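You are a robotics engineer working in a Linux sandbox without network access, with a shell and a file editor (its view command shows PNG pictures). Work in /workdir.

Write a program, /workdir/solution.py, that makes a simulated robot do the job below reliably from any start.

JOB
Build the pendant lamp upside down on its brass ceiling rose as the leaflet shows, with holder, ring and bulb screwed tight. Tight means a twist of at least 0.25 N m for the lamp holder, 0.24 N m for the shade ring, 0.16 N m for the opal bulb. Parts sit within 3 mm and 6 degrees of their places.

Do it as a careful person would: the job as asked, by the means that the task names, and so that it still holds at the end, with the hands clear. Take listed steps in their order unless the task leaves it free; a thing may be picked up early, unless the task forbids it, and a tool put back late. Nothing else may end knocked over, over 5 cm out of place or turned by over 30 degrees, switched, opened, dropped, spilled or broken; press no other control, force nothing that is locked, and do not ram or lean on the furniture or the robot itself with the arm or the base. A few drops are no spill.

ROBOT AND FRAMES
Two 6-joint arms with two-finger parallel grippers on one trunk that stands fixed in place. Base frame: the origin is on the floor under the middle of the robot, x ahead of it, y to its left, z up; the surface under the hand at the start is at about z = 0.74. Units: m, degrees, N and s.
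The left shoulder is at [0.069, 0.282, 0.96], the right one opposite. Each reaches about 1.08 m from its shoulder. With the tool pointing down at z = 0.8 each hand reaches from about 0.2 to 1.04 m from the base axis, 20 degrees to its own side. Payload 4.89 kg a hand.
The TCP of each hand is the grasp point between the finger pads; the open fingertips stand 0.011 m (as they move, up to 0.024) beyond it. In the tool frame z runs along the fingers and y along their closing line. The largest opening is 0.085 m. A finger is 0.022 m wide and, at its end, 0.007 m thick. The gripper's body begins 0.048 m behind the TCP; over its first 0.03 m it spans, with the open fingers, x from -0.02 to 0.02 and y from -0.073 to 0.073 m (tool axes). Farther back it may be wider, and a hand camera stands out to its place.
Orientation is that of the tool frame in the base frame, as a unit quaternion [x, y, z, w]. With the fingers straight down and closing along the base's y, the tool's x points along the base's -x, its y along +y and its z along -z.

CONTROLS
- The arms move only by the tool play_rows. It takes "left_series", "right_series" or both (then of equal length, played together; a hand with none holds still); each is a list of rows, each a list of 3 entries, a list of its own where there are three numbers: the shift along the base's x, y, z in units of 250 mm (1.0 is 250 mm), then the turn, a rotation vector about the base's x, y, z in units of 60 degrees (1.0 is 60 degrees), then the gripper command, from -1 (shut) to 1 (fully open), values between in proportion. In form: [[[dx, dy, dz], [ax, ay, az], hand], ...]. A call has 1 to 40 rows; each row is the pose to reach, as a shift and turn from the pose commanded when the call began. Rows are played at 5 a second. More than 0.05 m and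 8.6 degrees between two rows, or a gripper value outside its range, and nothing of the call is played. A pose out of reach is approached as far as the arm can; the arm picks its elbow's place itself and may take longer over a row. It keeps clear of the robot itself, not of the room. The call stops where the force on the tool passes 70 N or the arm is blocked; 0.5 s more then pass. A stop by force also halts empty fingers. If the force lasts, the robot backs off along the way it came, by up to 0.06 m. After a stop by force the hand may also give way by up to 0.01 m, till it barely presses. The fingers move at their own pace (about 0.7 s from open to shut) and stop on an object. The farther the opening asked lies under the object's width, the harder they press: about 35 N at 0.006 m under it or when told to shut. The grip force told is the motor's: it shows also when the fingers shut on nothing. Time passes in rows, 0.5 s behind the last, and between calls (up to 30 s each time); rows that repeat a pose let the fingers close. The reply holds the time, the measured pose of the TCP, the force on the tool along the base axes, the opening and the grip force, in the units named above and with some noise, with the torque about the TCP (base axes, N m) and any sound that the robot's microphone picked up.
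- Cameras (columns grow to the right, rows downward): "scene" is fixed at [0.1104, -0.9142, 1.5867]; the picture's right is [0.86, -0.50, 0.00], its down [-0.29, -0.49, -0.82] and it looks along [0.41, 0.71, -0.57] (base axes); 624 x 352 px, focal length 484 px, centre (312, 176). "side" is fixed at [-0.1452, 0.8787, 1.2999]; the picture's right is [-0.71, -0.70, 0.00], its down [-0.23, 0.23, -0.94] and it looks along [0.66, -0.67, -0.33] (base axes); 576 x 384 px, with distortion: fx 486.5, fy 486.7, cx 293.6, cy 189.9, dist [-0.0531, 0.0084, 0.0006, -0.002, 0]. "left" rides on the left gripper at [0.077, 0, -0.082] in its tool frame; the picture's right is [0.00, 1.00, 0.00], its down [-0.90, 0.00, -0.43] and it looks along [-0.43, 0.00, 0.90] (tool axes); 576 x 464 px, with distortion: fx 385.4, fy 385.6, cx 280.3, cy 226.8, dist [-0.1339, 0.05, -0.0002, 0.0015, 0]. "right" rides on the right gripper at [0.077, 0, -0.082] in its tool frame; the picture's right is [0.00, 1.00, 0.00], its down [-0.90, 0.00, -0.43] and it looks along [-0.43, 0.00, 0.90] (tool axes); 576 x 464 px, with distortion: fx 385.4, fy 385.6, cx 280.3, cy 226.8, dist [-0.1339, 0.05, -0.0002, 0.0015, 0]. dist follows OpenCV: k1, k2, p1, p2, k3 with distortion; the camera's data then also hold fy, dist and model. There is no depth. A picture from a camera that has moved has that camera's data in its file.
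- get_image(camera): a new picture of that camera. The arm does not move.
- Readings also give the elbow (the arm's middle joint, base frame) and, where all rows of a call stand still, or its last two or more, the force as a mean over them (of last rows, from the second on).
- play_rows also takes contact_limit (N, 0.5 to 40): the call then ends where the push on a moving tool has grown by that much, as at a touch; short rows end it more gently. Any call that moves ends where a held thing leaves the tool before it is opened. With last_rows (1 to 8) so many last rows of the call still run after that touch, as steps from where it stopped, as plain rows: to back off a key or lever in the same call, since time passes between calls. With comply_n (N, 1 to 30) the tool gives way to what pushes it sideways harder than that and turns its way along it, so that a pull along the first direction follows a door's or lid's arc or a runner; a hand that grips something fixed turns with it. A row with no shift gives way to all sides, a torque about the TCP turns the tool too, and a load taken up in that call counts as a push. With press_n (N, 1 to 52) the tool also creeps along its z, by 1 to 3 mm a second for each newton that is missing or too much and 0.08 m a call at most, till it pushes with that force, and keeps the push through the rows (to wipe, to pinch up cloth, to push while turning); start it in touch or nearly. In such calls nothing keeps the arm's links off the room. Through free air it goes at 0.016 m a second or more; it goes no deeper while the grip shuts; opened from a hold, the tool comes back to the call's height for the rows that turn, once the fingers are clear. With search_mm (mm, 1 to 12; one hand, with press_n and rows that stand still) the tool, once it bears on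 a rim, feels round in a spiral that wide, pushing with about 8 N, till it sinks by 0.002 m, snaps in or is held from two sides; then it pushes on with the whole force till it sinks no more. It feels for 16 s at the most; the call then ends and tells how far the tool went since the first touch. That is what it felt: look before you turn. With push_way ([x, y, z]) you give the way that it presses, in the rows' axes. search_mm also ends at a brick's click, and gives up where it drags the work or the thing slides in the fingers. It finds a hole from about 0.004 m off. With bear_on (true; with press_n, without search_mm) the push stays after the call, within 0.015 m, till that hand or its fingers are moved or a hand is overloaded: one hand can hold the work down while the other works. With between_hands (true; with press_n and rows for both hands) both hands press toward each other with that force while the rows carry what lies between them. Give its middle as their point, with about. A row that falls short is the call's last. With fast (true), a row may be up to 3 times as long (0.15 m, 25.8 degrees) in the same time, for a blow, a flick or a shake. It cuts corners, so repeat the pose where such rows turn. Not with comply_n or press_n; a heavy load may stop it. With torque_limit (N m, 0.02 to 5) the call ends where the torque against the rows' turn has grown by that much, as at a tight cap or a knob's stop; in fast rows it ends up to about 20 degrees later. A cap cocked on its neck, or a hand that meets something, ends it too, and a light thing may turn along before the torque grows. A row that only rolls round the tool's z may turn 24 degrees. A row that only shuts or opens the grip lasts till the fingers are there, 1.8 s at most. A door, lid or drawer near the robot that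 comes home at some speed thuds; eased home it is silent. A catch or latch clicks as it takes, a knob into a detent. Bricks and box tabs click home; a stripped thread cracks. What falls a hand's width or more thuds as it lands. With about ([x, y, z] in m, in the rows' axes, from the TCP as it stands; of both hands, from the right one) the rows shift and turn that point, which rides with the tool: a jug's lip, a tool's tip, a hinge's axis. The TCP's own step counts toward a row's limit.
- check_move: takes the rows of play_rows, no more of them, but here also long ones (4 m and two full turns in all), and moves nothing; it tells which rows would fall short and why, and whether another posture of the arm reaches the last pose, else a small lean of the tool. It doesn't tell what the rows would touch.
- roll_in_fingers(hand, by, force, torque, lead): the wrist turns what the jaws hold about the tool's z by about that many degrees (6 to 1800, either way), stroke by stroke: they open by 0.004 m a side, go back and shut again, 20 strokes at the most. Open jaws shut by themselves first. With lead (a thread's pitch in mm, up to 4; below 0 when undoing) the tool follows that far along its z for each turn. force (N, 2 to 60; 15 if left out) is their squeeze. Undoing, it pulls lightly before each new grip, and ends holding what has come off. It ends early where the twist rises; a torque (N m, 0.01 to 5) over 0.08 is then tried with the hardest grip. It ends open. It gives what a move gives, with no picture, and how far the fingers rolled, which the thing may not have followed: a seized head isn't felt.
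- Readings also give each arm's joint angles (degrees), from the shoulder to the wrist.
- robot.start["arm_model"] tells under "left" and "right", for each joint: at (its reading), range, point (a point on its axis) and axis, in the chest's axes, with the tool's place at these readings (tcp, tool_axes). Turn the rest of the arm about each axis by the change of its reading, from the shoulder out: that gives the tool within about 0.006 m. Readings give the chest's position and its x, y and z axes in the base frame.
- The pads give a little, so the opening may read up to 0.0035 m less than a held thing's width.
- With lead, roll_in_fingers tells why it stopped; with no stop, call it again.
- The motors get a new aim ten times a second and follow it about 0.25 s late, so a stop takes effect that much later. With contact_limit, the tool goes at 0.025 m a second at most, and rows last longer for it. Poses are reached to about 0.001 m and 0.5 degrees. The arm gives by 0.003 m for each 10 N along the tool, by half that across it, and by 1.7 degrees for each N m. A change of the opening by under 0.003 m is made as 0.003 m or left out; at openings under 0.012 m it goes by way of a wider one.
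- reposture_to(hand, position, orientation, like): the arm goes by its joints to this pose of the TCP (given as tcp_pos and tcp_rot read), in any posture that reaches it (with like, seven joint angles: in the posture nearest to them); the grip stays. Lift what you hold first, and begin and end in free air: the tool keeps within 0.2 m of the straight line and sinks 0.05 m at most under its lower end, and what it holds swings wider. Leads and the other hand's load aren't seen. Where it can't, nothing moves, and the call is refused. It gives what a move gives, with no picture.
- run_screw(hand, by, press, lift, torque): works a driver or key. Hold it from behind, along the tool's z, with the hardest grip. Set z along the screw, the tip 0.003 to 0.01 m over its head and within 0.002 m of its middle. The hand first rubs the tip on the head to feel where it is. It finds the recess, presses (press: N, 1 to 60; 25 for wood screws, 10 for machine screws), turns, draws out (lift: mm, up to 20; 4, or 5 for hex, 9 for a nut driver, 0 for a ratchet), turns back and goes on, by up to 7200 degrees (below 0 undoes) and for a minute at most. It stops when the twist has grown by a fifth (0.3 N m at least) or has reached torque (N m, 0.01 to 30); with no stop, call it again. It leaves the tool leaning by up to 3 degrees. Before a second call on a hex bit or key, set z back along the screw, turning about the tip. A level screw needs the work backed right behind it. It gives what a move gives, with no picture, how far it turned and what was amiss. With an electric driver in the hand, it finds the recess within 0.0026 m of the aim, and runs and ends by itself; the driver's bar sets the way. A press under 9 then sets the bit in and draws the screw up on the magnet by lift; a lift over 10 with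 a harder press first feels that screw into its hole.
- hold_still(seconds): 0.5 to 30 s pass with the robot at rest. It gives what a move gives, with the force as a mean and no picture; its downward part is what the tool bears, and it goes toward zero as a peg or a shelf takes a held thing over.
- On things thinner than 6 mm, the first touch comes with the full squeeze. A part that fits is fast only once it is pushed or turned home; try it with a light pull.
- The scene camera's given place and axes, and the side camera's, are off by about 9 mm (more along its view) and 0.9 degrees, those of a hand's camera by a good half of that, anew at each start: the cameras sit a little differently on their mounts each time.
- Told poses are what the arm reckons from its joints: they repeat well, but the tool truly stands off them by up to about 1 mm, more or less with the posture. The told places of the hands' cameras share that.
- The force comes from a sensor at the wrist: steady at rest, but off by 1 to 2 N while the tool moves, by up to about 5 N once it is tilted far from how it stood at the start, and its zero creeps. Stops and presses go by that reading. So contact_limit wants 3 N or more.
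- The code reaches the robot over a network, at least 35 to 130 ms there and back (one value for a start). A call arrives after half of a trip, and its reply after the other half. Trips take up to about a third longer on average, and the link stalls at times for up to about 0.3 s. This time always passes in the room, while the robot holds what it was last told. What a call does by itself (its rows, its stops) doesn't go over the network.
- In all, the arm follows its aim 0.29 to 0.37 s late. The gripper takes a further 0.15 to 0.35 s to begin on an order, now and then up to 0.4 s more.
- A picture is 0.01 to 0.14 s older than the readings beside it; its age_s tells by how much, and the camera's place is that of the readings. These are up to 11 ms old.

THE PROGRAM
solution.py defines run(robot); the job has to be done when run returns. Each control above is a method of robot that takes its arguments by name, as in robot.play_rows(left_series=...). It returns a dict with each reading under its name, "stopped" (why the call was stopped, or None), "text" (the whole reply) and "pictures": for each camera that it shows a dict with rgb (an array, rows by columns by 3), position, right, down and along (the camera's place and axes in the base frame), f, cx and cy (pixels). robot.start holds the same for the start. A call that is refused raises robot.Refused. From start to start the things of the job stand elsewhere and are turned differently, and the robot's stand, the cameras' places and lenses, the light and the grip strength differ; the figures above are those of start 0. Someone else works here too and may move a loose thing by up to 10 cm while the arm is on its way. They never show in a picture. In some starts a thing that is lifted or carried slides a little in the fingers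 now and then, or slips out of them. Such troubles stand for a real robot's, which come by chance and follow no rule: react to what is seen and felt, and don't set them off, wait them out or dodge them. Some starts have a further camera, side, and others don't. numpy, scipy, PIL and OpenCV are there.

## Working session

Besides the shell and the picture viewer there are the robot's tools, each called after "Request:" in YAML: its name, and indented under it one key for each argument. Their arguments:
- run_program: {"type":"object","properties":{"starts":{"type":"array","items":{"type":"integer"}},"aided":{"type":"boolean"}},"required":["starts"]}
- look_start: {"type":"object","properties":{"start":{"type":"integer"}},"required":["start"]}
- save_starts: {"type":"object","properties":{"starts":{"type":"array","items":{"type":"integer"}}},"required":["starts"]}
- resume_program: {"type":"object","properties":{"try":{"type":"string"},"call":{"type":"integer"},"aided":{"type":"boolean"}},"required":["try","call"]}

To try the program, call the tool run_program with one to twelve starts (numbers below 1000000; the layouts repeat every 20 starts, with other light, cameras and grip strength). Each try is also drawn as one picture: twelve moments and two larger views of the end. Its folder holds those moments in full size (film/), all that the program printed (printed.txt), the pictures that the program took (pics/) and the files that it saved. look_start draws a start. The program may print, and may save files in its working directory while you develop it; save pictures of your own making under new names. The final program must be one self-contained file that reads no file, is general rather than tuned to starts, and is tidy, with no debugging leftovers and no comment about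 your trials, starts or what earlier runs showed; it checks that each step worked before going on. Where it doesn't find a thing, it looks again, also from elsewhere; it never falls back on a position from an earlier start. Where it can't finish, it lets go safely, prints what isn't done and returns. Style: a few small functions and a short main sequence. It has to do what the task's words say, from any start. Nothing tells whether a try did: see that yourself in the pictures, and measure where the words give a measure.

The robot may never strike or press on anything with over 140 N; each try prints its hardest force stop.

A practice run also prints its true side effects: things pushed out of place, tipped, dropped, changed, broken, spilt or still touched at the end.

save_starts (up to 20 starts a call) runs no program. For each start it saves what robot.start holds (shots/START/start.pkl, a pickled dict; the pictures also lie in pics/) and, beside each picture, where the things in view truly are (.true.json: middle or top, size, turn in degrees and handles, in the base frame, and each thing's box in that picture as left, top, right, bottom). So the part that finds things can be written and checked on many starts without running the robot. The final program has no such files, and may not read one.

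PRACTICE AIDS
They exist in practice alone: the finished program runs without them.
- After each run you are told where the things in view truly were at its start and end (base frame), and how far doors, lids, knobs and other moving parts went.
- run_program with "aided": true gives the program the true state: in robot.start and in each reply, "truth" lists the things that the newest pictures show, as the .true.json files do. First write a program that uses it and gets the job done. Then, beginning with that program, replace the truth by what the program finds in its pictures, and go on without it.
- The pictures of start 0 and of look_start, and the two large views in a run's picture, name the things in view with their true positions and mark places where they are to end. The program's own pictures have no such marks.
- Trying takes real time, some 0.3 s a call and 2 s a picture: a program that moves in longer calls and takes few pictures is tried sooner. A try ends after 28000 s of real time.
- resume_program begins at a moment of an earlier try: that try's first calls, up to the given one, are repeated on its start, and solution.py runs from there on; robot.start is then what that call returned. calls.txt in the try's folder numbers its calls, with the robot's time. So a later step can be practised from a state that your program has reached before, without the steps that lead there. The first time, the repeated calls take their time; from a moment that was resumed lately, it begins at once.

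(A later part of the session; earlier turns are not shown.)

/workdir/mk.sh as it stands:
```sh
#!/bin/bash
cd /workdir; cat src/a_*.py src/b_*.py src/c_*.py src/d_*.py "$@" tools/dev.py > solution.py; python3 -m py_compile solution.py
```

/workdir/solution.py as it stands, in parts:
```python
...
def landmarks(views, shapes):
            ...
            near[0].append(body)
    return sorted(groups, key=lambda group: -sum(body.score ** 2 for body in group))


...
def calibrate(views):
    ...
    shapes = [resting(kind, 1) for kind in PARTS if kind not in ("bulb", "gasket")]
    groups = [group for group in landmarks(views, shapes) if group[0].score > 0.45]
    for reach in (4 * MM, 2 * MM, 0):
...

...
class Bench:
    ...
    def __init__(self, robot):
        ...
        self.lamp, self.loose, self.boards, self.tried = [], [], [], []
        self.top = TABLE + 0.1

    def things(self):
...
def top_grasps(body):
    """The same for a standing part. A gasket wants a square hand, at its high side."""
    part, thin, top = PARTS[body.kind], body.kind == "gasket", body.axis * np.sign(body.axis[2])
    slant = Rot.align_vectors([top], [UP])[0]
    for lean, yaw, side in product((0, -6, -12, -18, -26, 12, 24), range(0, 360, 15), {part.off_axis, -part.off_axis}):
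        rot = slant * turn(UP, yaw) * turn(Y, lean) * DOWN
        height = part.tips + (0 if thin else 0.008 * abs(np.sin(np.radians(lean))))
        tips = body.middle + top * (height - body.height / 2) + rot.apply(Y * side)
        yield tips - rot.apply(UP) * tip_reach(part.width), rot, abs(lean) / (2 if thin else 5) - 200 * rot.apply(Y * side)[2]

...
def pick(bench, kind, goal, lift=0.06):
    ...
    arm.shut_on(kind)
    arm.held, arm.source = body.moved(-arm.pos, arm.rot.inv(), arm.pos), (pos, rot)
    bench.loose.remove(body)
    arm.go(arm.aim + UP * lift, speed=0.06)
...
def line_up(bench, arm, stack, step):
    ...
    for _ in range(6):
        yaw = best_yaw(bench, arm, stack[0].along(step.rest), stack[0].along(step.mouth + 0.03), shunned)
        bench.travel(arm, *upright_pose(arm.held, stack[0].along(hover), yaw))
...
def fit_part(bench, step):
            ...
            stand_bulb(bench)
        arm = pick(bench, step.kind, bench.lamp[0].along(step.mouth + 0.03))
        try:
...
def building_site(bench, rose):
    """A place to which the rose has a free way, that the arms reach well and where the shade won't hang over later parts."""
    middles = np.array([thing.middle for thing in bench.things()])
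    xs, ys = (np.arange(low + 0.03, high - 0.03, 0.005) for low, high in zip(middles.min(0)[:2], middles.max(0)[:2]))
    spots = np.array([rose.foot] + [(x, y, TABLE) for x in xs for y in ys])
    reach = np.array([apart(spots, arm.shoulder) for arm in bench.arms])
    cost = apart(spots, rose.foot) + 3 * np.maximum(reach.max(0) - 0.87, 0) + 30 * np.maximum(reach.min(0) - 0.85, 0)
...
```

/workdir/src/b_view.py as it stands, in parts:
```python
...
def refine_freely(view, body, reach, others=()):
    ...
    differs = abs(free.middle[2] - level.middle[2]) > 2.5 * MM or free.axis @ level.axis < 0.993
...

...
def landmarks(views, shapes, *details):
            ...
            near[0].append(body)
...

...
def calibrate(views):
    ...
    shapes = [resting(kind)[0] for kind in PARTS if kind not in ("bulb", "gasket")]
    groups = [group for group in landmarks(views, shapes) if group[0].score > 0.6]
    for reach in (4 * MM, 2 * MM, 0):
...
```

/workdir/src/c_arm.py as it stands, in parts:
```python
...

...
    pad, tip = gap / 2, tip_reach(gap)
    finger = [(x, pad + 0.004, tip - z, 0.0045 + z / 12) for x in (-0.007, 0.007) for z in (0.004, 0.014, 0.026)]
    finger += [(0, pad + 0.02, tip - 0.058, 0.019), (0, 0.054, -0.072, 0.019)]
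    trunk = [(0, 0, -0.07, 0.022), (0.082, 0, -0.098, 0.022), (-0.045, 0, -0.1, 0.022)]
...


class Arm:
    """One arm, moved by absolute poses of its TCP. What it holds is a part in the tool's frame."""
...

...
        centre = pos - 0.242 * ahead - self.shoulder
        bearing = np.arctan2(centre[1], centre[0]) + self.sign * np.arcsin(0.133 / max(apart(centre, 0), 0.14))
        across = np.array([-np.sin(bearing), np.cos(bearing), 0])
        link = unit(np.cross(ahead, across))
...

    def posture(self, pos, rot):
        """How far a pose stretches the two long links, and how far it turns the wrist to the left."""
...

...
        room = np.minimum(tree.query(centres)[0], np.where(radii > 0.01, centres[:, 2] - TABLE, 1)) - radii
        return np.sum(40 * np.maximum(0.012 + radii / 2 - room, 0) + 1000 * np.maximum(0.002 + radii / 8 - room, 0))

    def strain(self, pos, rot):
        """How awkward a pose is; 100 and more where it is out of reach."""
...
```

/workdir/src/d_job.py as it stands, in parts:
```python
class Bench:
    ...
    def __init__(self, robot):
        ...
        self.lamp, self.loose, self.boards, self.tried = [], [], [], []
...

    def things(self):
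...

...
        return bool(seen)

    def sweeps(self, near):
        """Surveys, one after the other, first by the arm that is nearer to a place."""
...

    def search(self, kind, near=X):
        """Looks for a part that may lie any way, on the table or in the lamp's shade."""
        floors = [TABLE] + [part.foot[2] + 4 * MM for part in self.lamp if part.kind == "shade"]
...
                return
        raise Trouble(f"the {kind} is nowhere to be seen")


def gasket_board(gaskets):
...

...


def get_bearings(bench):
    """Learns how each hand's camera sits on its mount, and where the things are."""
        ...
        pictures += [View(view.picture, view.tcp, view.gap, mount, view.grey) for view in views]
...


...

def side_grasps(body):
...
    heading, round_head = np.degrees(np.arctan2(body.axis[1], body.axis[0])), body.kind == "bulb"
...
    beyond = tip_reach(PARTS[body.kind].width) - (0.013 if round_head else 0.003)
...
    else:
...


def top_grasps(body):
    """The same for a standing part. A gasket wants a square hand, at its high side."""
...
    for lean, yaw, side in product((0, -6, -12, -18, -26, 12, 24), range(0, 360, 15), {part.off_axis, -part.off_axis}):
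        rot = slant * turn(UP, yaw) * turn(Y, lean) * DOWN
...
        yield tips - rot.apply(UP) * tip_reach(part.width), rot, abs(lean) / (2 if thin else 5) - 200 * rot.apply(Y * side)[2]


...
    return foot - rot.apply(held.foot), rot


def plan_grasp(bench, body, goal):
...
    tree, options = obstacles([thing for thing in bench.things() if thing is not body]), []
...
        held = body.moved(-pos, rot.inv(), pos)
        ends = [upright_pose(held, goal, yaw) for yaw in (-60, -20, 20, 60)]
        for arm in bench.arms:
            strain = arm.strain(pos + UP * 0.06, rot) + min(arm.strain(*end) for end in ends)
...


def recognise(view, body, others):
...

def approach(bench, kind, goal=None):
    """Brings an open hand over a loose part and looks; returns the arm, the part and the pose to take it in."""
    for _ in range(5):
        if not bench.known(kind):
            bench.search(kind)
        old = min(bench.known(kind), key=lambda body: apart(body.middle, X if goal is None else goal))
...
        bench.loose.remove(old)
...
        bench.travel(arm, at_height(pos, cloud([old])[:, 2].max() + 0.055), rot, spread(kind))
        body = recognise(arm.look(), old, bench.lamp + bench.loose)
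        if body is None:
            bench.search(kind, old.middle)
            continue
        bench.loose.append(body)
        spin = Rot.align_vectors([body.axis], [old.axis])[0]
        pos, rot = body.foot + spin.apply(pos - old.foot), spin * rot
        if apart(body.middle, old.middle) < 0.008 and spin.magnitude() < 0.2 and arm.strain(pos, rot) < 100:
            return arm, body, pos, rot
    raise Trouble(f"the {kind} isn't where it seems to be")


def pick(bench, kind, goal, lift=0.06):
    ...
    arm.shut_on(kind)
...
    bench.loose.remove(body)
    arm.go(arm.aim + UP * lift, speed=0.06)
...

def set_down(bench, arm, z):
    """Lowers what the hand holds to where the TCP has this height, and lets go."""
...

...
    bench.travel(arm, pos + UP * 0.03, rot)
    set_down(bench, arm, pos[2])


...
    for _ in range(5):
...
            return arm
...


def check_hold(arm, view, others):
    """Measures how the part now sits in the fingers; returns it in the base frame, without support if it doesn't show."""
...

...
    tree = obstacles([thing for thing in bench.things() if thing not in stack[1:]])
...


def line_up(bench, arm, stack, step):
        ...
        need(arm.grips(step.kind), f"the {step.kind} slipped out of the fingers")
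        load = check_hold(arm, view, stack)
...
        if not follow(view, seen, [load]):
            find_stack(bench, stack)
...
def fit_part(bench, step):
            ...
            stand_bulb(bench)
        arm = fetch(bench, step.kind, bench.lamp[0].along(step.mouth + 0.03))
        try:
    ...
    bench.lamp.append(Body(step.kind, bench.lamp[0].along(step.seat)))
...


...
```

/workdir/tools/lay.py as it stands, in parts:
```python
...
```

```bash
cd /workdir && python3 - <<'E'
import sys; sys.path.insert(0,'tools')
from ed import F
F('b').rep('''    return free if differs and free.support > level.support + 0.1 else level''','''    return free if differs and free.support > level.support + 0.1 and cloud([free])[:, 2].min() > TABLE - 6 * MM else level''')\
.rep('''    return sorted(groups, key=lambda group: -sum(body.score ** 2 for body in group))''','''    return groups''').rep('if group[0].score > 0.45]','if group[0].score > 0.6]')
c=F('c')
c.swap('crowding','')
c.method('posture','''
    def wrist_joint(self, pos, rot):
        """For a pose: the first wrist joint's place from the shoulder, its axis, and the link from it to the hand."""
        ahead = rot.apply(UP)
        centre = pos - 0.242 * ahead - self.shoulder
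        bearing = np.arctan2(centre[1], centre[0]) + self.sign * np.arcsin(0.133 / max(apart(centre, 0), 0.14))
        across = np.array([-np.sin(bearing), np.cos(bearing), 0])
        link = unit(np.cross(ahead, across))
        return centre - 0.1 * link, across, link

    def posture(self, pos, rot):
        """How far a pose stretches the two long links, and how far it turns the wrist to the left."""
        (joint, across, link), (back, _, ahead) = self.wrist_joint(pos, rot), rot.as_matrix().T
        return np.linalg.norm(np.cross(joint, across)), np.degrees(np.arctan2(np.cross(link, back) @ ahead, -link @ back))

    def crowding(self, tree, pos, rot, gap):
        """How near the hand and wrist, as a set of balls, come to the table and to the points in this tree."""
        joint, across, _ = self.wrist_joint(pos, rot)
        balls = hand_balls(gap)
        centres = np.r_[pos + rot.apply(balls[:, :3]), self.shoulder + joint + self.sign * np.outer([0, 0.07, 0.14], across)]
        radii = np.r_[balls[:, 3], [0.045] * 3]
        room = np.minimum(tree.query(centres)[0], np.where(radii > 0.01, centres[:, 2] - TABLE, 1)) - radii
        return np.sum(40 * np.maximum(0.012 + radii / 2 - room, 0) + 1000 * np.maximum(0.002 + radii / 8 - room, 0))
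''')
c.rep('''class Arm:''','''def hand_balls(gap):
    """Centres and radii of balls that fill the hand, in the tool's frame."""
    pad, tip = gap / 2, tip_reach(gap)
    finger = [(x, pad + 0.004, tip - z, 0.0045 + z / 12) for x in (-0.007, 0.007) for z in (0.004, 0.014, 0.026)]
    finger += [(0, pad + 0.02, tip - 0.058, 0.019), (0, 0.054, -0.072, 0.019)]
    trunk = [(0, 0, -0.07, 0.022), (0.082, 0, -0.098, 0.022), (-0.045, 0, -0.1, 0.022)]
    return np.r_[finger, np.multiply(finger, [1, -1, 1, 1]), trunk, [(0, 0, z, 0.042) for z in (-0.13, -0.165, -0.2, -0.242)]]


class Arm:''')
d=F('d')
d.rep('''        self.top = TABLE + 0.1
''','''        self.top, self.spots = TABLE + 0.1, None
''')
d.method('take_stock','''
    def take_stock(self, groups, enough):
        """Updates the loose things from the groups of sightings that score enough; tells whether there are any."""
        seen = sorted((group[0] for group in groups if group[0].score > enough), key=lambda body: -body.score)
        candidates, self.loose = seen + self.loose, []
        for body in candidates:
            same = [other for other in self.lamp + self.loose if other.kind == body.kind]
            if len(same) < 1 + (body.kind == "gasket") and all(apart(other.middle, body.middle) > 0.035 for other in same):
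                self.loose.append(body)
        return bool(seen)
''')
d.method('search','''
    def search(self, kind, near=X):
        """Looks for a part that may lie any way, on the table or in the lamp's shade."""
        floors = [TABLE] + [part.foot[2] + 4 * MM for part in self.lamp if part.kind == "shade"]
        shapes, groups = [poses for floor in floors for poses in resting(kind, floor)], []
        for views, enough in zip(self.sweeps(near), (0.7, 0.55, 0.55, 0.45, 0.45, 0.35)):
            self.take_stock(landmarks(views, [[body] for body in self.loose], self.lamp), 0.65)
            groups += landmarks(views, shapes, self.lamp + [body for body in self.loose if body.kind != kind], refine_freely)
            if self.take_stock(groups, enough):
                return
        raise Trouble(f"the {kind} is nowhere to be seen")
''')
d.rep('''    bench.take_stock(pictures, [resting(kind)[0] for kind in PARTS])
    bench.boards = list(gasket_board(bench.known("gasket")))
''','''    need(bench.take_stock(landmarks(pictures, [resting(kind)[0] for kind in PARTS]), 0.5), "no parts are in sight")
    bench.boards, bench.spots = list(gasket_board(bench.known("gasket"))), spots_among(bench.loose)
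''').rep('''def get_bearings(''','''def spots_among(things):
    """A grid of places on the table between the outermost things."""
    middles = np.array([thing.middle[:2] for thing in things])
    xs, ys = (np.arange(low + 0.03, high - 0.03, 0.005) for low, high in zip(middles.min(0), middles.max(0)))
    return np.array([(x, y, TABLE) for x in xs for y in ys] + [(*middles.mean(0), TABLE)])


def get_bearings(''')
d.rep('''    middles = np.array([thing.middle for thing in bench.things()])
    xs, ys = (np.arange(low + 0.03, high - 0.03, 0.005) for low, high in zip(middles.min(0)[:2], middles.max(0)[:2]))
    spots = np.array([rose.foot] + [(x, y, TABLE) for x in xs for y in ys])
''','''    spots = np.r_[[rose.foot], bench.spots]
''')
d.swap('side_grasps','''
def side_grasps(body):
    """Poses of the TCP in which a part that doesn't stand can be taken to be turned up, each with a cost."""
    heading, round_head = np.degrees(np.arctan2(body.axis[1], body.axis[0])), body.kind == "bulb"
    centre = body.along({"bulb": 0.0515, "holder": 0.009 if body.tilt > 140 else 0.041}.get(body.kind, body.height / 2))
    beyond = tip_reach(PARTS[body.kind].width) - (0.013 if round_head else 0.003)
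    if round_head:
        swivels = [(turn(UP, skew), abs(skew) / 8) for skew in range(-36, 37, 12)]
    else:
        ends = (0, 180) if body.kind in REVERSIBLE else [0]
        swivels = [(turn(body.axis, roll) * turn(UP, end), 0) for roll in range(0, 360, 15) for end in ends]
    for lean, flip, (swivel, cost) in product(range(0, 50, 10), (0, 180), swivels):
        rot = swivel * turn(UP, heading) * turn(Y, lean) * turn(UP, flip) * DOWN
        _, askew, steep = rot.as_matrix()[2]
        if abs(askew) < 0.3 and steep < -0.7:
            yield centre - rot.apply(UP) * beyond, rot, cost + (40 - lean) / 8 + 8 * abs(askew) + 6 * (bool(flip) == round_head)
''')
d.rep('''    part, thin, top = PARTS[body.kind], body.kind == "gasket", body.axis * np.sign(body.axis[2])
    slant = Rot.align_vectors([top], [UP])[0]
''','''    part, thin, slant = PARTS[body.kind], body.kind == "gasket", Rot.align_vectors([body.axis], [UP])[0]
''').rep('''        height = part.tips + (0 if thin else 0.008 * abs(np.sin(np.radians(lean))))
        tips = body.middle + top * (height - body.height / 2) + rot.apply(Y * side)
''','''        tips = body.along(part.tips + (0 if thin else 0.008 * abs(np.sin(np.radians(lean))))) + rot.apply(Y * side)
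''')
d.swap('upright_pose','''
def upright_pose(held, foot, yaw, most=70):
    """The pose of the TCP that stands a held part at a place, as upright as a lean of so many degrees allows."""
    lean = Rot.align_vectors([UP], [DOWN.apply(held.axis)])[0].as_rotvec(degrees=True)
    rot = turn(UP, yaw) * turn(lean, min(np.linalg.norm(lean), most)) * DOWN
    return foot - rot.apply(held.foot), rot
''')
d.swap('plan_grasp','''
def plan_grasp(bench, body, goal):
    """The cost, arm and pose with which a part is best taken, to be stood up at the goal."""
    tree, options = obstacles([thing for thing in bench.things() if thing is not body]), []
    for pos, rot, cost in top_grasps(body) if body.tilt < 35 or PARTS[body.kind].off_axis else side_grasps(body):
        cost += 2 * sum((rot * old.inv()).magnitude() < 0.3 for old in bench.tried)
        held = body.moved(-pos, rot.inv(), pos)
        ends = [upright_pose(held, goal, yaw) for yaw in (-60, -20, 20, 60)]
        for arm in bench.arms:
            strain = arm.strain(pos + UP * 0.06, rot) + min(arm.strain(*end) for end in ends)
            options.append((cost + strain + arm.crowding(tree, pos, rot, spread(body.kind)), arm, pos, rot))
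    return min(options, key=lambda option: option[0])
''')
d.swap('approach','''
def approach(bench, kind, goal=None):
    """Brings an open hand over a loose part and looks; returns the arm, the part and the pose to take it in."""
    for _ in range(5):
        if not bench.known(kind):
            bench.search(kind)
        old = min(bench.known(kind), key=lambda body: apart(body.middle, X if goal is None else goal))
        cost, arm, pos, rot = plan_grasp(bench, old, old.foot if goal is None else goal)
        bench.loose.remove(old)
        need(cost < 100, f"the {kind} is out of reach")
        bench.travel(arm, at_height(pos, cloud([old])[:, 2].max() + 0.055), rot, spread(kind))
        body = recognise(arm.look(), old, bench.lamp + bench.loose)
        if body is None:
            bench.search(kind, old.middle)
            continue
        bench.loose.append(body)
        spin = Rot.align_vectors([body.axis], [old.axis])[0]
        pos, rot = body.foot + spin.apply(pos - old.foot), spin * rot
        if apart(body.middle, old.middle) < 0.008 and spin.magnitude() < 0.2 and arm.strain(pos, rot) < 100:
            return arm, body, pos, rot
    raise Trouble(f"the {kind} isn't where it seems to be")
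''')
d.rep('''    arm.held, arm.source = body.moved(-arm.pos, arm.rot.inv(), arm.pos), (pos, rot)
''','''    held = body.moved(-arm.pos, arm.rot.inv(), arm.pos)
    arm.held, arm.source = held.flipped() if kind in REVERSIBLE and held.axis[2] > 0 else held, (pos, rot)
''')
import re
m=re.search(r'^def set_down\(.*?(?=^def )',d.s,re.S|re.M); sd=m[0]; d.swap('set_down','')
d.rep('''def check_hold(''',sd+'''def tip_up(bench, arm):
    """Sets the held part down where the table is clear, turned toward upright as far as the hand may lean."""
    tree, options = obstacles(bench.things()), []
    spot = bench.spots[np.argmax(np.minimum(tree.query(bench.spots)[0], 0.1) - 0.2 * abs(apart(bench.spots, arm.shoulder) - 0.62))]
    for most, yaw in product((50, 40, 30), range(-180, 180, 15)):
        pos, rot = upright_pose(arm.held, spot, yaw, most)
        pos[2] = TABLE - rot.apply(cloud([arm.held]))[:, 2].min()
        cost = arm.strain(pos, rot) + arm.crowding(tree, pos, rot, spread(arm.held.kind)) + (rot * arm.rot.inv()).magnitude()
        options.append((cost - most / 5, pos, rot))
    _, pos, rot = min(options, key=lambda option: option[0])
    bench.travel(arm, pos + UP * 0.03, rot)
    set_down(bench, arm, pos[2])


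def fetch(bench, kind, goal):
    """Takes a part up from above; one that has fallen over is first stood up, a quarter turn at a time."""
    for _ in range(5):
        arm = pick(bench, kind, goal)
        if arm.held.tilt > 150:
            return arm
        tip_up(bench, arm)
    raise Trouble(f"the {kind} doesn't stay on its foot")


def check_hold(''')
d.rep('arm = pick(bench, step.kind, bench.lamp[0]','arm = fetch(bench, step.kind, bench.lamp[0]')
d.swap('best_yaw','''
def best_yaw(bench, arm, stack, step, shunned):
    """The heading of the hand with which the held part is best lowered onto the stack."""
    tree = obstacles([thing for thing in bench.things() if thing not in stack or thing.kind == "block"] + stack[:1])
    return min(range(-150, 151, 10), key=lambda yaw: sum(abs(yaw - other) < 35 for other in shunned)
               + arm.strain(*upright_pose(arm.held, stack[0].along(step.mouth + 0.03), yaw))
               + arm.crowding(tree, *upright_pose(arm.held, stack[0].along(step.rest), yaw), spread(step.kind)))
''')
d.rep('''[thing for thing in bench.things() if thing not in stack or thing.kind == "block"] + stack[:1])''','''[thing for thing in bench.things() if thing not in stack[1:]])''')
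d.rep('best_yaw(bench, arm, stack[0].along(step.rest), stack[0].along(step.mouth + 0.03), shunned)','best_yaw(bench, arm, stack, step, shunned)')
d.rep('''        load = check_hold(arm, view, stack)
''','''        load = check_hold(arm, view, stack)
        need(arm.held.tilt > (110 if step is INTO_BLOCK else 140), f"the {step.kind} has turned in the fingers")
''')
d.rep('''    bench.lamp.append(Body(step.kind, bench.lamp[0].along(step.seat)))
''','''    bench.lamp.append(Body(step.kind, bench.lamp[0].along(step.seat)))
    bench.top = cloud(bench.lamp)[:, 2].max()
''')
E
python3 tools/t9.py '022_*' '021_start32' | cut -c5-; sed -i 's/arm,pos,rot=plan_grasp/cost,arm,pos,rot=plan_grasp/; s/(crowding(/(arm.crowding(/; s/B.boards=.*; return B/B.boards=list(gasket_board(B.known("gasket"))); B.spots=spots_among(B.loose); return B/' tools/lay.py; cd tools; python3 lay.py | cut -c1-110
```

```text
start32 holder 32 8s
start32 gasket 69 tilt 17/16 [ 1.9 -0.9 -4.3] s0.92/0.83 6s
start38 collar 24 tilt 90/90 [0.  0.2 1. ] s0.87/0.81 2s
start44 collar 28 tilt 0/0 [ 2.3 -0.1 -0. ] s0.93/0.91 2s
start44 sleeve 38 tilt 90/90 [2.  0.9 1. ] s0.96/0.91 3s
start46 collar 22 tilt 0/0 [-0.  -0.6 -0. ] s0.95/0.89 6s
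start46 sleeve 35 tilt 0/0 [-0.2 -0.1 -0. ] s0.98/0.90 4s
start46 sleeve 45 tilt 90/90 [-0.1  0.1  1. ] s0.78/0.73 5s
start46 spacer 59 tilt 90/90 [-0.  -0.2  0.5] s0.81/0.77 6s
start46 gallery 101 tilt 180/178 [ 0.5  2.9 -4.9] s0.93/0.89 3s
start47 collar 22 tilt 16/15 [-0.5  0.1 -1.5] s0.97/0.92 4s
start47 sleeve 45 tilt 0/0 [-0.5 -0.7 -0. ] s0.93/0.87 2s
start47 spacer 55 tilt 180/0 [-0.6  0.1 -0. ] s0.95/0.88 4s
start47 gallery 65 4s
start47 holder 75 tilt 0/0 [-1.1 -1.  -0. ] s0.88/0.77 6s
start49 collar 24 tilt 180/0 [ 0.2  0.6 -0. ] s0.92/0.86 4s
0 right head 88 skew -0 lean 40 crowd 0.0 strain 0.7 [ 0.5  56.39] 0.2s rose move 0
1 right head 37 skew -0 lean 40 crowd 0.0 strain 0.8 [ 0.75 16.11] 0.2s rose move 0
2 right head -166 skew -24 lean 40 crowd 1.2 strain 2.3 [  0.6  157.97] 0.2s rose move 16
3 right head -103 skew 0 lean 40 crowd 0.0 strain 1.0 [  0.47 -85.84] 0.2s rose move 0
4 right head -60 skew 0 lean 40 crowd 0.0 strain 1.0 [  0.62 -68.98] 0.2s rose move 34
5 right head -62 skew 0 lean 40 crowd 0.0 strain 0.7 [  0.54 -39.91] 0.2s rose move 31
6 right head 7 skew -0 lean 40 crowd 0.6 strain 0.8 [ 0.77 -8.98] 0.2s rose move 0
7 right head 28 skew -0 lean 40 crowd 0.4 strain 0.7 [0.66 6.02] 0.2s rose move 0
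8 left head -117 skew -36 lean 40 crowd 0.6 strain 1.3 [  0.63 -97.91] 0.2s rose move 0
9 right head -96 skew 0 lean 40 crowd 2.4 strain 1.1 [  0.51 -89.7 ] 0.2s rose move 29
10 right head 77 skew -0 lean 40 crowd 0.4 strain 0.8 [ 0.68 36.83] 0.2s rose move 0
11 right head 3 skew -0 lean 30 crowd 0.0 strain 0.8 [ 0.78 -8.32] 0.2s rose move 0
12 right head 140 skew -0 lean 40 crowd 0.0 strain 1.4 [  0.38 121.07] 0.2s rose move 35
13 right head 57 skew -0 lean 40 crowd 0.0 strain 0.7 [ 0.67 30.58] 0.2s rose move 0
14 left head -103 skew 0 lean 40 crowd 0.0 strain 1.0 [  0.75 -58.37] 0.2s rose move 0
15 left head -174 skew 0 lean 40 crowd 0.3 strain 1.9 [   0.62 -134.78] 0.2s rose move 12
16 right head 116 skew -0 lean 40 crowd 0.0 strain 0.9 [ 0.55 74.98] 0.2s rose move 0
17 right head 38 skew -0 lean 30 crowd 0.0 strain 0.8 [ 0.76 26.32] 0.2s rose move 0
18 right head 62 skew -0 lean 40 crowd 0.0 strain 0.9 [ 0.6  62.93] 0.2s rose move 59
19 right head 2 skew -0 lean 40 crowd 0.0 strain 0.7 [0.66 8.43] 0.2s rose move 0
```

```bash
cd /workdir && python3 - <<'E'
import sys; sys.path.insert(0,'tools')
from ov import *
L=load('022_start47'); ims=[]
for i in (65,66,67):
    e=L[i]; v=view(e); b=Body('gallery',[.675,.065,TABLE]); print(i,round(v.shows(b),2),[(round(s.tilt),s.foot.round(3),round(float(s.support),2),round(float(s.score),2)) for p in resting('gallery') for s in sightings(v,p,[],refine_freely) if apart(s.middle,b.middle)<.03])
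E
./mk.sh tools/x_drop.py
```

```text
65 1.0 [(0, array([0.675, 0.065, 0.74 ]), 0.68, 0.65), (180, array([0.675, 0.063, 0.76 ]), 0.57, 0.53), (90, array([0.668, 0.083, 0.769]), 0.51, 0.43), (3, array([0.675, 0.063, 0.736]), 0.68, 0.65), (160, array([0.673, 0.064, 0.769]), 0.51, 0.47)]
66 0.27 [(0, array([0.675, 0.065, 0.74 ]), 0.77, 0.2), (180, array([0.675, 0.063, 0.76 ]), 0.86, 0.17), (90, array([0.678, 0.082, 0.769]), 0.65, 0.09), (20, array([0.669, 0.078, 0.75 ]), 0.65, 0.22), (160, array([0.673, 0.071, 0.769]), 0.83, 0.15)]
67 1.0 [(0, array([0.674, 0.064, 0.74 ]), 0.68, 0.66), (180, array([0.673, 0.064, 0.76 ]), 0.54, 0.52), (90, array([0.649, 0.08 , 0.769]), 0.31, 0.17), (20, array([0.668, 0.064, 0.75 ]), 0.48, 0.45), (160, array([0.67 , 0.064, 0.769]), 0.52, 0.49)]
```

Request:
run_program:
  starts: [44,46,47,49,38]
  aided: true

```text
start 44: the program crashed; ended at 48 s after 29 calls; force stops 0; side effects: none; picture: runs/023_start44/film.png
truly, at the start (base frame, m): brass ceiling rose middle [0.8, 0.097, 0.789], turned 76.0 degrees; brass collar middle [0.916, -0.001, 0.748], turned -107.0 degrees; walnut sleeve middle [0.97, 0.313, 0.757], turned 48.0 degrees; knurled spacer middle [0.636, 0.323, 0.747], turned -32.0 degrees; brass gallery middle [0.683, 0.237, 0.75], turned 3.0 degrees; shade gasket middle [0.888, 0.347, 0.757], turned -96.0 degrees; shade gasket middle [0.879, 0.256, 0.757], turned -96.0 degrees; green glass shade middle [0.809, -0.168, 0.764], turned 87.0 degrees; lamp holder middle [0.59, 0.193, 0.768], turned -175.0 degrees; shade ring middle [0.923, 0.159, 0.747], turned 62.0 degrees; opal bulb middle [0.642, 0.026, 0.76], turned 68.0 degrees; bulb holder middle [0.665, -0.21, 0.752], turned -90.0 degrees
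truly, at the end (base frame, m): brass ceiling rose middle [0.8, 0.097, 0.789], turned 76.0 degrees; brass collar middle [0.916, -0.001, 0.748], turned -107.0 degrees; walnut sleeve middle [0.97, 0.313, 0.757], turned 48.0 degrees; knurled spacer middle [0.636, 0.323, 0.747], turned -32.0 degrees; brass gallery middle [0.683, 0.237, 0.75], turned 3.0 degrees; shade gasket middle [0.888, 0.347, 0.757], turned -96.0 degrees; shade gasket middle [0.879, 0.256, 0.757], turned -96.0 degrees; green glass shade middle [0.809, -0.168, 0.764], turned 87.0 degrees; lamp holder middle [0.59, 0.193, 0.768], turned -175.0 degrees; shade ring middle [0.923, 0.159, 0.747], turned 62.0 degrees; opal bulb middle [0.642, 0.026, 0.76], turned 68.0 degrees; gasket holder middle [0.883, 0.301, 0.747], turned -96.0 degrees; bulb holder middle [0.665, -0.21, 0.752], turned -90.0 degrees; pendant leaflet middle [1.123, 0.123, 0.873], turned -85.0 degrees
Traceback (most recent call last):
  File "solution.py", line 1228, in run
    _run(robot)
    ~~~~^^^^^^^
  File "solution.py", line 1142, in run
    if persist(bench, get_bearings) and persist(bench, place_rose):
                                        ~~~~~~~^^^^^^^^^^^^^^^^^^^
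  File "solution.py", line 1133, in persist
    task(bench, *details)
    ~~~~^^^^^^^^^^^^^^^^^
  File "solution.py", line 1212, in g
    r = f(*a, **k)
  File "solution.py", line 1097, in place_rose
    rose = approach(bench, "rose")[1]
           ~~~~~~~~^^^^^^^^^^^^^^^
  File "solution.py", line 798, in approach
    cost, arm, pos, rot = plan_grasp(bench, old, old.foot if goal is None else goal)
                          ~~~~~~~~~~^^^^^^^^^^^^^^^^^^^^^^^^^^^^^^^^^^^^^^^^^^^^^^^^
  File "solution.py", line 1213, in g
    if after: after(r, *a)
              ~~~~~^^^^^^^
  File "solution.py", line 1223, in <lambda>
    wrap('plan_grasp', lambda r, b, body, g: say('  plan', body, r[0], r[1], (r[2]*DOWN.inv()).as_euler('ZYX', degrees=True).round(), np.round(r[0].posture(r[1], r[2]), 3)))
                                                                              ~~~~^~~~~~~~~~~
TypeError: unsupported operand type(s) for *: 'float' and 'scipy.spatial.transform._rotation.Rotation'

start 46: the program crashed; ended at 53 s after 29 calls; force stops 0; side effects: none; picture: runs/023_start46/film.png
truly, at the start (base frame, m): brass ceiling rose middle [0.629, 0.155, 0.789], turned 27.0 degrees; brass collar middle [0.748, 0.434, 0.748], turned -142.0 degrees; walnut sleeve middle [0.895, 0.422, 0.757], turned -107.0 degrees; knurled spacer middle [0.66, 0.324, 0.747], turned -87.0 degrees; brass gallery middle [0.771, 0.247, 0.75], turned 165.0 degrees; shade gasket middle [0.878, 0.282, 0.757], turned -89.0 degrees; shade gasket middle [0.88, 0.19, 0.757], turned -89.0 degrees; green glass shade middle [0.803, 0.033, 0.764], turned 93.0 degrees; lamp holder middle [0.783, 0.354, 0.768], turned -103.0 degrees; shade ring middle [0.904, -0.161, 0.747],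 turned 23.0 degrees; opal bulb middle [0.644, -0.048, 0.761], turned 174.0 degrees; bulb holder middle [0.665, -0.21, 0.752], turned -90.0 degrees
truly, at the end (base frame, m): brass ceiling rose middle [0.629, 0.155, 0.789], turned 27.0 degrees; brass collar middle [0.748, 0.434, 0.748], turned -142.0 degrees; walnut sleeve middle [0.895, 0.422, 0.757], turned -107.0 degrees; knurled spacer middle [0.66, 0.324, 0.747], turned -87.0 degrees; brass gallery middle [0.771, 0.247, 0.75], turned 165.0 degrees; shade gasket middle [0.878, 0.282, 0.757], turned -89.0 degrees; shade gasket middle [0.88, 0.19, 0.757], turned -89.0 degrees; green glass shade middle [0.803, 0.033, 0.764], turned 93.0 degrees; lamp holder middle [0.783, 0.354, 0.768], turned -103.0 degrees; shade ring middle [0.904, -0.161, 0.747], turned 23.0 degrees; opal bulb middle [0.644, -0.048, 0.761], turned 174.0 degrees; gasket holder middle [0.879, 0.236, 0.747], turned -89.0 degrees; bulb holder middle [0.665, -0.21, 0.752], turned -90.0 degrees
Traceback (most recent call last):
  File "solution.py", line 1228, in run
    _run(robot)
    ~~~~^^^^^^^
  File "solution.py", line 1142, in run
    if persist(bench, get_bearings) and persist(bench, place_rose):
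                                        ~~~~~~~^^^^^^^^^^^^^^^^^^^
  File "solution.py", line 1133, in persist
    task(bench, *details)
    ~~~~^^^^^^^^^^^^^^^^^
  File "solution.py", line 1212, in g
    r = f(*a, **k)
  File "solution.py", line 1097, in place_rose
    rose = approach(bench, "rose")[1]
           ~~~~~~~~^^^^^^^^^^^^^^^
  File "solution.py", line 798, in approach
    cost, arm, pos, rot = plan_grasp(bench, old, old.foot if goal is None else goal)
                          ~~~~~~~~~~^^^^^^^^^^^^^^^^^^^^^^^^^^^^^^^^^^^^^^^^^^^^^^^^
  File "solution.py", line 1213, in g
    if after: after(r, *a)
              ~~~~~^^^^^^^
  File "solution.py", line 1223, in <lambda>
    wrap('plan_grasp', lambda r, b, body, g: say('  plan', body, r[0], r[1], (r[2]*DOWN.inv()).as_euler('ZYX', degrees=True).round(), np.round(r[0].posture(r[1], r[2]), 3)))
                                                                              ~~~~^~~~~~~~~~~
TypeError: unsupported operand type(s) for *: 'float' and 'scipy.spatial.transform._rotation.Rotation'

start 47: the program crashed; ended at 46 s after 29 calls; force stops 0; side effects: none; picture: runs/023_start47/film.png
truly, at the start (base frame, m): brass ceiling rose middle [0.783, -0.021, 0.789], turned 144.0 degrees; brass collar middle [0.75, 0.327, 0.748], turned 106.0 degrees; walnut sleeve middle [0.638, -0.133, 0.757], turned -72.0 degrees; knurled spacer middle [0.646, 0.223, 0.747], turned -91.0 degrees; brass gallery middle [0.594, 0.048, 0.75], turned -102.0 degrees; shade gasket middle [0.782, 0.216, 0.757], turned -76.0 degrees; shade gasket middle [0.804, 0.127, 0.757], turned -76.0 degrees; green glass shade middle [0.744, -0.286, 0.764], turned -72.0 degrees; lamp holder middle [0.536, 0.2, 0.768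], turned 40.0 degrees; shade ring middle [0.577, -0.411, 0.747], turned 119.0 degrees; opal bulb middle [0.545, -0.121, 0.761], turned 155.0 degrees; bulb holder middle [0.565, -0.31, 0.752], turned -90.0 degrees
truly, at the end (base frame, m): brass ceiling rose middle [0.783, -0.021, 0.789], turned 144.0 degrees; brass collar middle [0.75, 0.327, 0.748], turned 106.0 degrees; walnut sleeve middle [0.638, -0.133, 0.757], turned -72.0 degrees; knurled spacer middle [0.646, 0.223, 0.747], turned -91.0 degrees; brass gallery middle [0.594, 0.048, 0.75], turned -102.0 degrees; shade gasket middle [0.782, 0.216, 0.757], turned -76.0 degrees; shade gasket middle [0.804, 0.127, 0.757], turned -76.0 degrees; green glass shade middle [0.744, -0.286, 0.764], turned -72.0 degrees; lamp holder middle [0.536, 0.2, 0.768], turned 40.0 degrees; shade ring middle [0.577, -0.411, 0.747], turned 119.0 degrees; opal bulb middle [0.545, -0.121, 0.761], turned 155.0 degrees; gasket holder middle [0.793, 0.171, 0.747], turned -76.0 degrees; pendant leaflet middle [1.011, -0.096, 0.873], turned -95.0 degrees; bulb holder middle [0.565, -0.31, 0.752], turned -90.0 degrees
Traceback (most recent call last):
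  File "solution.py", line 1228, in run
    _run(robot)
    ~~~~^^^^^^^
  File "solution.py", line 1142, in run
    if persist(bench, get_bearings) and persist(bench, place_rose):
                                        ~~~~~~~^^^^^^^^^^^^^^^^^^^
  File "solution.py", line 1133, in persist
    task(bench, *details)
    ~~~~^^^^^^^^^^^^^^^^^
  File "solution.py", line 1212, in g
    r = f(*a, **k)
  File "solution.py", line 1097, in place_rose
    rose = approach(bench, "rose")[1]
           ~~~~~~~~^^^^^^^^^^^^^^^
  File "solution.py", line 798, in approach
    cost, arm, pos, rot = plan_grasp(bench, old, old.foot if goal is None else goal)
                          ~~~~~~~~~~^^^^^^^^^^^^^^^^^^^^^^^^^^^^^^^^^^^^^^^^^^^^^^^^
  File "solution.py", line 1213, in g
    if after: after(r, *a)
              ~~~~~^^^^^^^
  File "solution.py", line 1223, in <lambda>
    wrap('plan_grasp', lambda r, b, body, g: say('  plan', body, r[0], r[1], (r[2]*DOWN.inv()).as_euler('ZYX', degrees=True).round(), np.round(r[0].posture(r[1], r[2]), 3)))
                                                                              ~~~~^~~~~~~~~~~
TypeError: unsupported operand type(s) for *: 'float' and 'scipy.spatial.transform._rotation.Rotation'

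start 49: the program crashed; ended at 49 s after 29 calls; force stops 0; side effects: none; picture: runs/023_start49/film.png
truly, at the start (base frame, m): brass ceiling rose middle [0.844, 0.04, 0.789], turned -80.0 degrees; brass collar middle [0.74, 0.065, 0.748], turned -88.0 degrees; walnut sleeve middle [0.907, 0.153, 0.757], turned 52.0 degrees; knurled spacer middle [0.894, 0.332, 0.747], turned 36.0 degrees; brass gallery middle [0.71, -0.01, 0.75], turned -29.0 degrees; shade gasket middle [0.714, 0.323, 0.757], turned -89.0 degrees; shade gasket middle [0.716, 0.231, 0.757], turned -89.0 degrees; green glass shade middle [0.831, -0.164, 0.764], turned -91.0 degrees; lamp holder middle [0.642, 0.419, 0.768], turned 179.0 degrees; shade ring middle [0.601, -0.003, 0.747], turned 83.0 degrees; opal bulb middle [0.702, -0.182, 0.76], turned 32.0 degrees; gasket holder middle [0.715, 0.277, 0.747], turned -89.0 degrees; bulb holder middle [0.615, -0.21, 0.752], turned -90.0 degrees
truly, at the end (base frame, m): brass ceiling rose middle [0.844, 0.04, 0.789], turned -80.0 degrees; brass collar middle [0.74, 0.065, 0.748], turned -88.0 degrees; walnut sleeve middle [0.907, 0.153, 0.757], turned 52.0 degrees; knurled spacer middle [0.894, 0.332, 0.747], turned 36.0 degrees; brass gallery middle [0.71, -0.01, 0.75], turned -29.0 degrees; shade gasket middle [0.714, 0.323, 0.757], turned -89.0 degrees; shade gasket middle [0.716, 0.231, 0.757], turned -89.0 degrees; green glass shade middle [0.831, -0.164, 0.764], turned -91.0 degrees; lamp holder middle [0.642, 0.419, 0.768], turned 179.0 degrees; shade ring middle [0.601, -0.003, 0.747], turned 83.0 degrees; opal bulb middle [0.702, -0.182, 0.76], turned 32.0 degrees; pendant leaflet middle [1.055, 0.019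, 0.873], turned -89.0 degrees; gasket holder middle [0.715, 0.277, 0.747], turned -89.0 degrees; bulb holder middle [0.615, -0.21, 0.752], turned -90.0 degrees
Traceback (most recent call last):
  File "solution.py", line 1228, in run
    _run(robot)
    ~~~~^^^^^^^
  File "solution.py", line 1142, in run
    if persist(bench, get_bearings) and persist(bench, place_rose):
                                        ~~~~~~~^^^^^^^^^^^^^^^^^^^
  File "solution.py", line 1133, in persist
    task(bench, *details)
    ~~~~^^^^^^^^^^^^^^^^^
  File "solution.py", line 1212, in g
    r = f(*a, **k)
  File "solution.py", line 1097, in place_rose
    rose = approach(bench, "rose")[1]
           ~~~~~~~~^^^^^^^^^^^^^^^
  File "solution.py", line 798, in approach
    cost, arm, pos, rot = plan_grasp(bench, old, old.foot if goal is None else goal)
                          ~~~~~~~~~~^^^^^^^^^^^^^^^^^^^^^^^^^^^^^^^^^^^^^^^^^^^^^^^^
  File "solution.py", line 1213, in g
    if after: after(r, *a)
              ~~~~~^^^^^^^
  File "solution.py", line 1223, in <lambda>
    wrap('plan_grasp', lambda r, b, body, g: say('  plan', body, r[0], r[1], (r[2]*DOWN.inv()).as_euler('ZYX', degrees=True).round(), np.round(r[0].posture(r[1], r[2]), 3)))
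                                                                              ~~~~^~~~~~~~~~~
TypeError: unsupported operand type(s) for *: 'float' and 'scipy.spatial.transform._rotation.Rotation'

start 38: the program crashed; ended at 51 s after 29 calls; force stops 0; side effects: none; picture: runs/023_start38/film.png
truly, at the start (base frame, m): brass ceiling rose middle [0.844, -0.083, 0.789], turned -42.0 degrees; brass collar middle [0.677, -0.173, 0.748], turned -130.0 degrees; walnut sleeve middle [0.83, 0.133, 0.757], turned 56.0 degrees; knurled spacer middle [0.758, 0.201, 0.747], turned -138.0 degrees; brass gallery middle [0.705, -0.076, 0.75], turned 64.0 degrees; shade gasket middle [0.934, 0.158, 0.757], turned -93.0 degrees; shade gasket middle [0.929, 0.067, 0.757], turned -93.0 degrees; green glass shade middle [0.875, -0.337, 0.764], turned 11.0 degrees; lamp holder middle [0.793, 0.059, 0.768], turned 28.0 degrees; shade ring middle [0.611, -0.088, 0.747], turned 135.0 degrees; opal bulb middle [0.687, -0.518, 0.761], turned -176.0 degrees; bulb holder middle [0.665, -0.36, 0.752], turned -90.0 degrees
truly, at the end (base frame, m): brass ceiling rose middle [0.844, -0.083, 0.789], turned -42.0 degrees; brass collar middle [0.677, -0.173, 0.748], turned -130.0 degrees; walnut sleeve middle [0.83, 0.133, 0.757], turned 56.0 degrees; knurled spacer middle [0.758, 0.201, 0.747], turned -138.0 degrees; brass gallery middle [0.705, -0.076, 0.75], turned 64.0 degrees; shade gasket middle [0.934, 0.158, 0.757], turned -93.0 degrees; shade gasket middle [0.929, 0.067, 0.757], turned -93.0 degrees; green glass shade middle [0.875, -0.337, 0.764], turned 11.0 degrees; lamp holder middle [0.793, 0.059, 0.768], turned 28.0 degrees; shade ring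 middle [0.611, -0.088, 0.747], turned 135.0 degrees; opal bulb middle [0.687, -0.518, 0.761], turned -176.0 degrees; gasket holder middle [0.931, 0.112, 0.747], turned -93.0 degrees; pendant leaflet middle [1.119, -0.031, 0.873], turned -90.0 degrees; bulb holder middle [0.665, -0.36, 0.752], turned -90.0 degrees
Traceback (most recent call last):
  File "solution.py", line 1228, in run
    _run(robot)
    ~~~~^^^^^^^
  File "solution.py", line 1142, in run
    if persist(bench, get_bearings) and persist(bench, place_rose):
                                        ~~~~~~~^^^^^^^^^^^^^^^^^^^
  File "solution.py", line 1133, in persist
    task(bench, *details)
    ~~~~^^^^^^^^^^^^^^^^^
  File "solution.py", line 1212, in g
    r = f(*a, **k)
  File "solution.py", line 1097, in place_rose
    rose = approach(bench, "rose")[1]
           ~~~~~~~~^^^^^^^^^^^^^^^
  File "solution.py", line 798, in approach
    cost, arm, pos, rot = plan_grasp(bench, old, old.foot if goal is None else goal)
                          ~~~~~~~~~~^^^^^^^^^^^^^^^^^^^^^^^^^^^^^^^^^^^^^^^^^^^^^^^^
  File "solution.py", line 1213, in g
    if after: after(r, *a)
              ~~~~~^^^^^^^
  File "solution.py", line 1223, in <lambda>
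    wrap('plan_grasp', lambda r, b, body, g: say('  plan', body, r[0], r[1], (r[2]*DOWN.inv()).as_euler('ZYX', degrees=True).round(), np.round(r[0].posture(r[1], r[2]), 3)))
                                                                              ~~~~^~~~~~~~~~~
TypeError: unsupported operand type(s) for *: 'float' and 'scipy.spatial.transform._rotation.Rotation'
```

```bash
cd /workdir && python3 - <<'E'
import sys; sys.path.insert(0,'tools')
from ed import F
F('tools/dev.py').rep("say('  plan', body, r[0], r[1], (r[2]*DOWN.inv()).as_euler('ZYX', degrees=True).round(), np.round(r[0].posture(r[1], r[2]), 3))","say('  plan', body, r[1], 'cost', round(r[0], 1), (r[3]*DOWN.inv()).as_euler('ZYX', degrees=True).round(), np.round(r[1].posture(r[2], r[3]), 2))").rep('get_bearings pick','get_bearings tip_up pick')\
.rep("say('  recognise', b, r,","say('  recognise', r,").rep("say('  hold', r, a.held)","say('  hold', r, round(180 - a.held.tilt))").rep("b.axis.round(3)","b.axis.round(2)")
E
./mk.sh tools/x_drop.py
```

```text
(no output)
```

Request:
run_program:
  starts: [44]
  aided: true

```text
start 44: the program ran to its end; ended at 914 s after 595 calls; force stops 0; side effects: lamp holder on the floor; picture: runs/024_start44/film.png
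truly, at the start (base frame, m): brass ceiling rose middle [0.8, 0.097, 0.789], turned 76.0 degrees; brass collar middle [0.916, -0.001, 0.748], turned -107.0 degrees; walnut sleeve middle [0.97, 0.313, 0.757], turned 48.0 degrees; knurled spacer middle [0.636, 0.323, 0.747], turned -32.0 degrees; brass gallery middle [0.683, 0.237, 0.75], turned 3.0 degrees; shade gasket middle [0.888, 0.347, 0.757], turned -96.0 degrees; shade gasket middle [0.879, 0.256, 0.757], turned -96.0 degrees; green glass shade middle [0.809, -0.168, 0.764], turned 87.0 degrees; lamp holder middle [0.59, 0.193, 0.768], turned -175.0 degrees; shade ring middle [0.923, 0.159, 0.747], turned 62.0 degrees; opal bulb middle [0.642, 0.026, 0.76], turned 68.0 degrees; bulb holder middle [0.665, -0.21, 0.752], turned -90.0 degrees
truly, at the end (base frame, m): brass ceiling rose middle [0.775, 0.073, 0.789], turned 76.0 degrees; brass collar middle [0.775, 0.074, 0.77], turned -92.0 degrees; walnut sleeve middle [0.775, 0.072, 0.795], turned -37.0 degrees; knurled spacer middle [0.775, 0.073, 0.819], turned 38.0 degrees; brass gallery middle [0.775, 0.073, 0.836], turned -5.0 degrees; shade gasket middle [0.888, 0.347, 0.757], turned -96.0 degrees; shade gasket middle [0.879, 0.256, 0.757], turned -96.0 degrees; green glass shade middle [0.809, -0.168, 0.764], turned 87.0 degrees; lamp holder middle [0.592, 0.251, 0.026], turned 135.0 degrees; shade ring middle [0.923, 0.159, 0.747], turned 62.0 degrees; opal bulb middle [0.664, -0.21, 0.781], turned 175.0 degrees
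Trouble: test drop collar.
Trouble: test drop sleeve.
Trouble: test drop spacer.
Trouble: test drop gallery.
Trouble: test drop holder.
Trouble: the holder is nowhere to be seen.
Trouble: the holder is nowhere to be seen.
Trouble: the holder is nowhere to be seen.
Trouble: the holder is nowhere to be seen.
Not fitted: holder, gasket, shade, gasket, ring, bulb.
```

```bash
cd /workdir && cat > dr.sh <<'E'
#!/bin/bash
# short account of picks
d=$(ls -d /workdir/runs/*$([[ $1 == *_* ]] && echo $1 || echo _start$1) | tail -1)
grep -v '    play' $d/trace.txt | awk '/ look /{n=$3; next}{print "L" n, $0}' | grep "PRINT\|plan\|recognise\|tip_up\|hold \|find_stack\|pat_down\|set_down" | sed 's/  */ /g; s/PRINT Trouble: //' | awk -v a=${2:-0} -v b=${3:-99999} '$2>=a && $2<=b' | cut -c1-${W:-130}
E
chmod +x dr.sh; ./dr.sh 44 130 620
```

```text
L19 132 recognise <bulb [ 662.6 -210.7 4. ] s0.76> 0.97
L19 132 plan <collar [918. -1.1 0. ] s0.93> left cost 5.0 [-15. -18. 0.] [0.77 3.27]
L20 143 recognise <collar [917.6 -0.9 0. ] s0.94> 1.0
L20 155 test drop collar.
L26 178 plan <collar [884.4 5.8 18. ] ax [0.47 0.88 0. ] s0.82> right cost 3.2 [ 62. -30. 0.] [ 0.73 44.53]
L27 189 recognise <collar [885. 6.4 14.8] ax [ 0.47 0.88 -0.01] s0.90> 1.0
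L27 201 >> tip_up right
L27 206 >> set_down right
L27 211 plan <collar [621.1 -66.6 3. ] ax [-0.08 -0.15 0.99] s0.00> right cost 1.3 [15. -7. 7.] [ 0.51 -3.31]
L28 217 recognise <collar [622.6 -66.9 -2. ] ax [ 0. -0.01 1. ] s0.84> 1.0
L29 232 hold <collar [774.9 73. 114.8] ax [0. 0. 1.] s0.80> 1
L30 252 plan <sleeve [971.8 314. 0. ] s0.96> left cost 3.0 [ 0. -6. 0.] [ 0.78 -1.75]
L31 257 recognise <sleeve [971.5 313.6 0. ] s0.96> 0.97
L31 270 test drop sleeve.
L37 292 plan <sleeve [947.7 284. 14. ] ax [0.97 0.24 0. ] s0.95> left cost 1.6 [ 14. -40. 0.] [ 0.67 12.96]
L38 299 recognise <sleeve [946.2 283.1 14. ] ax [0.97 0.24 0. ] s0.76> 0.96
L38 311 >> tip_up left
L38 317 >> set_down left
L38 321 plan <sleeve [620.6 69.3 1. ] ax [-0. -0. 1.] s0.00> left cost 1.3 [-30. -0. 0.] [ 0.55 -9.52]
L39 328 recognise <sleeve [619.9 68.9 1. ] ax [-0. -0. 1.] s0.96> 0.93
L40 342 hold <sleeve [776.1 73.9 114.2] ax [0. 0.01 1. ] s0.97> 0
L41 356 plan <spacer [636.5 323.9 0. ] s1.00> left cost 1.2 [0. 0. 0.] [ 0.47 -3.7 ]
L42 361 recognise <spacer [637.7 323.8 0. ] s0.82> 1.0
L42 373 test drop spacer.
L48 395 plan <spacer [660.3 283.8 0. ] s0.93> left cost 1.5 [-60. 0. 0.] [ 0.5 -59.71]
L49 404 recognise <spacer [661.1 283.1 0. ] s0.79> 1.0
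L50 418 hold <spacer [775.8 72.1 115.5] ax [-0.02 0. 1. ] s0.85> 1
L51 428 plan <gallery [684.1 238. 0. ] s0.81> left cost 1.3 [0. 0. 0.] [0.54 4.44]
L52 434 recognise <gallery [684.3 238.1 0. ] s0.93> 0.98
L52 448 test drop gallery.
L58 470 plan <gallery [705.1 220.2 -1.6] ax [-0.03 0. 1. ] s0.81> left cost 1.3 [-30. -1. 1.] [ 0.56 -24.14]
L59 479 recognise <gallery [704.8 219. 0. ] s0.93> 0.99
L60 496 hold <gallery [775.5 73.7 115.6] ax [-0. 0. 1.] s0.90> 0
L61 506 plan <holder [590.1 193.5 0. ] s0.82> left cost 1.2 [-15. 0. 0.] [ 0.47 -5.21]
L62 510 recognise <holder [590.9 193.2 0. ] s0.82> 0.92
L62 524 test drop holder.
L85 612 the holder is nowhere to be seen.
```

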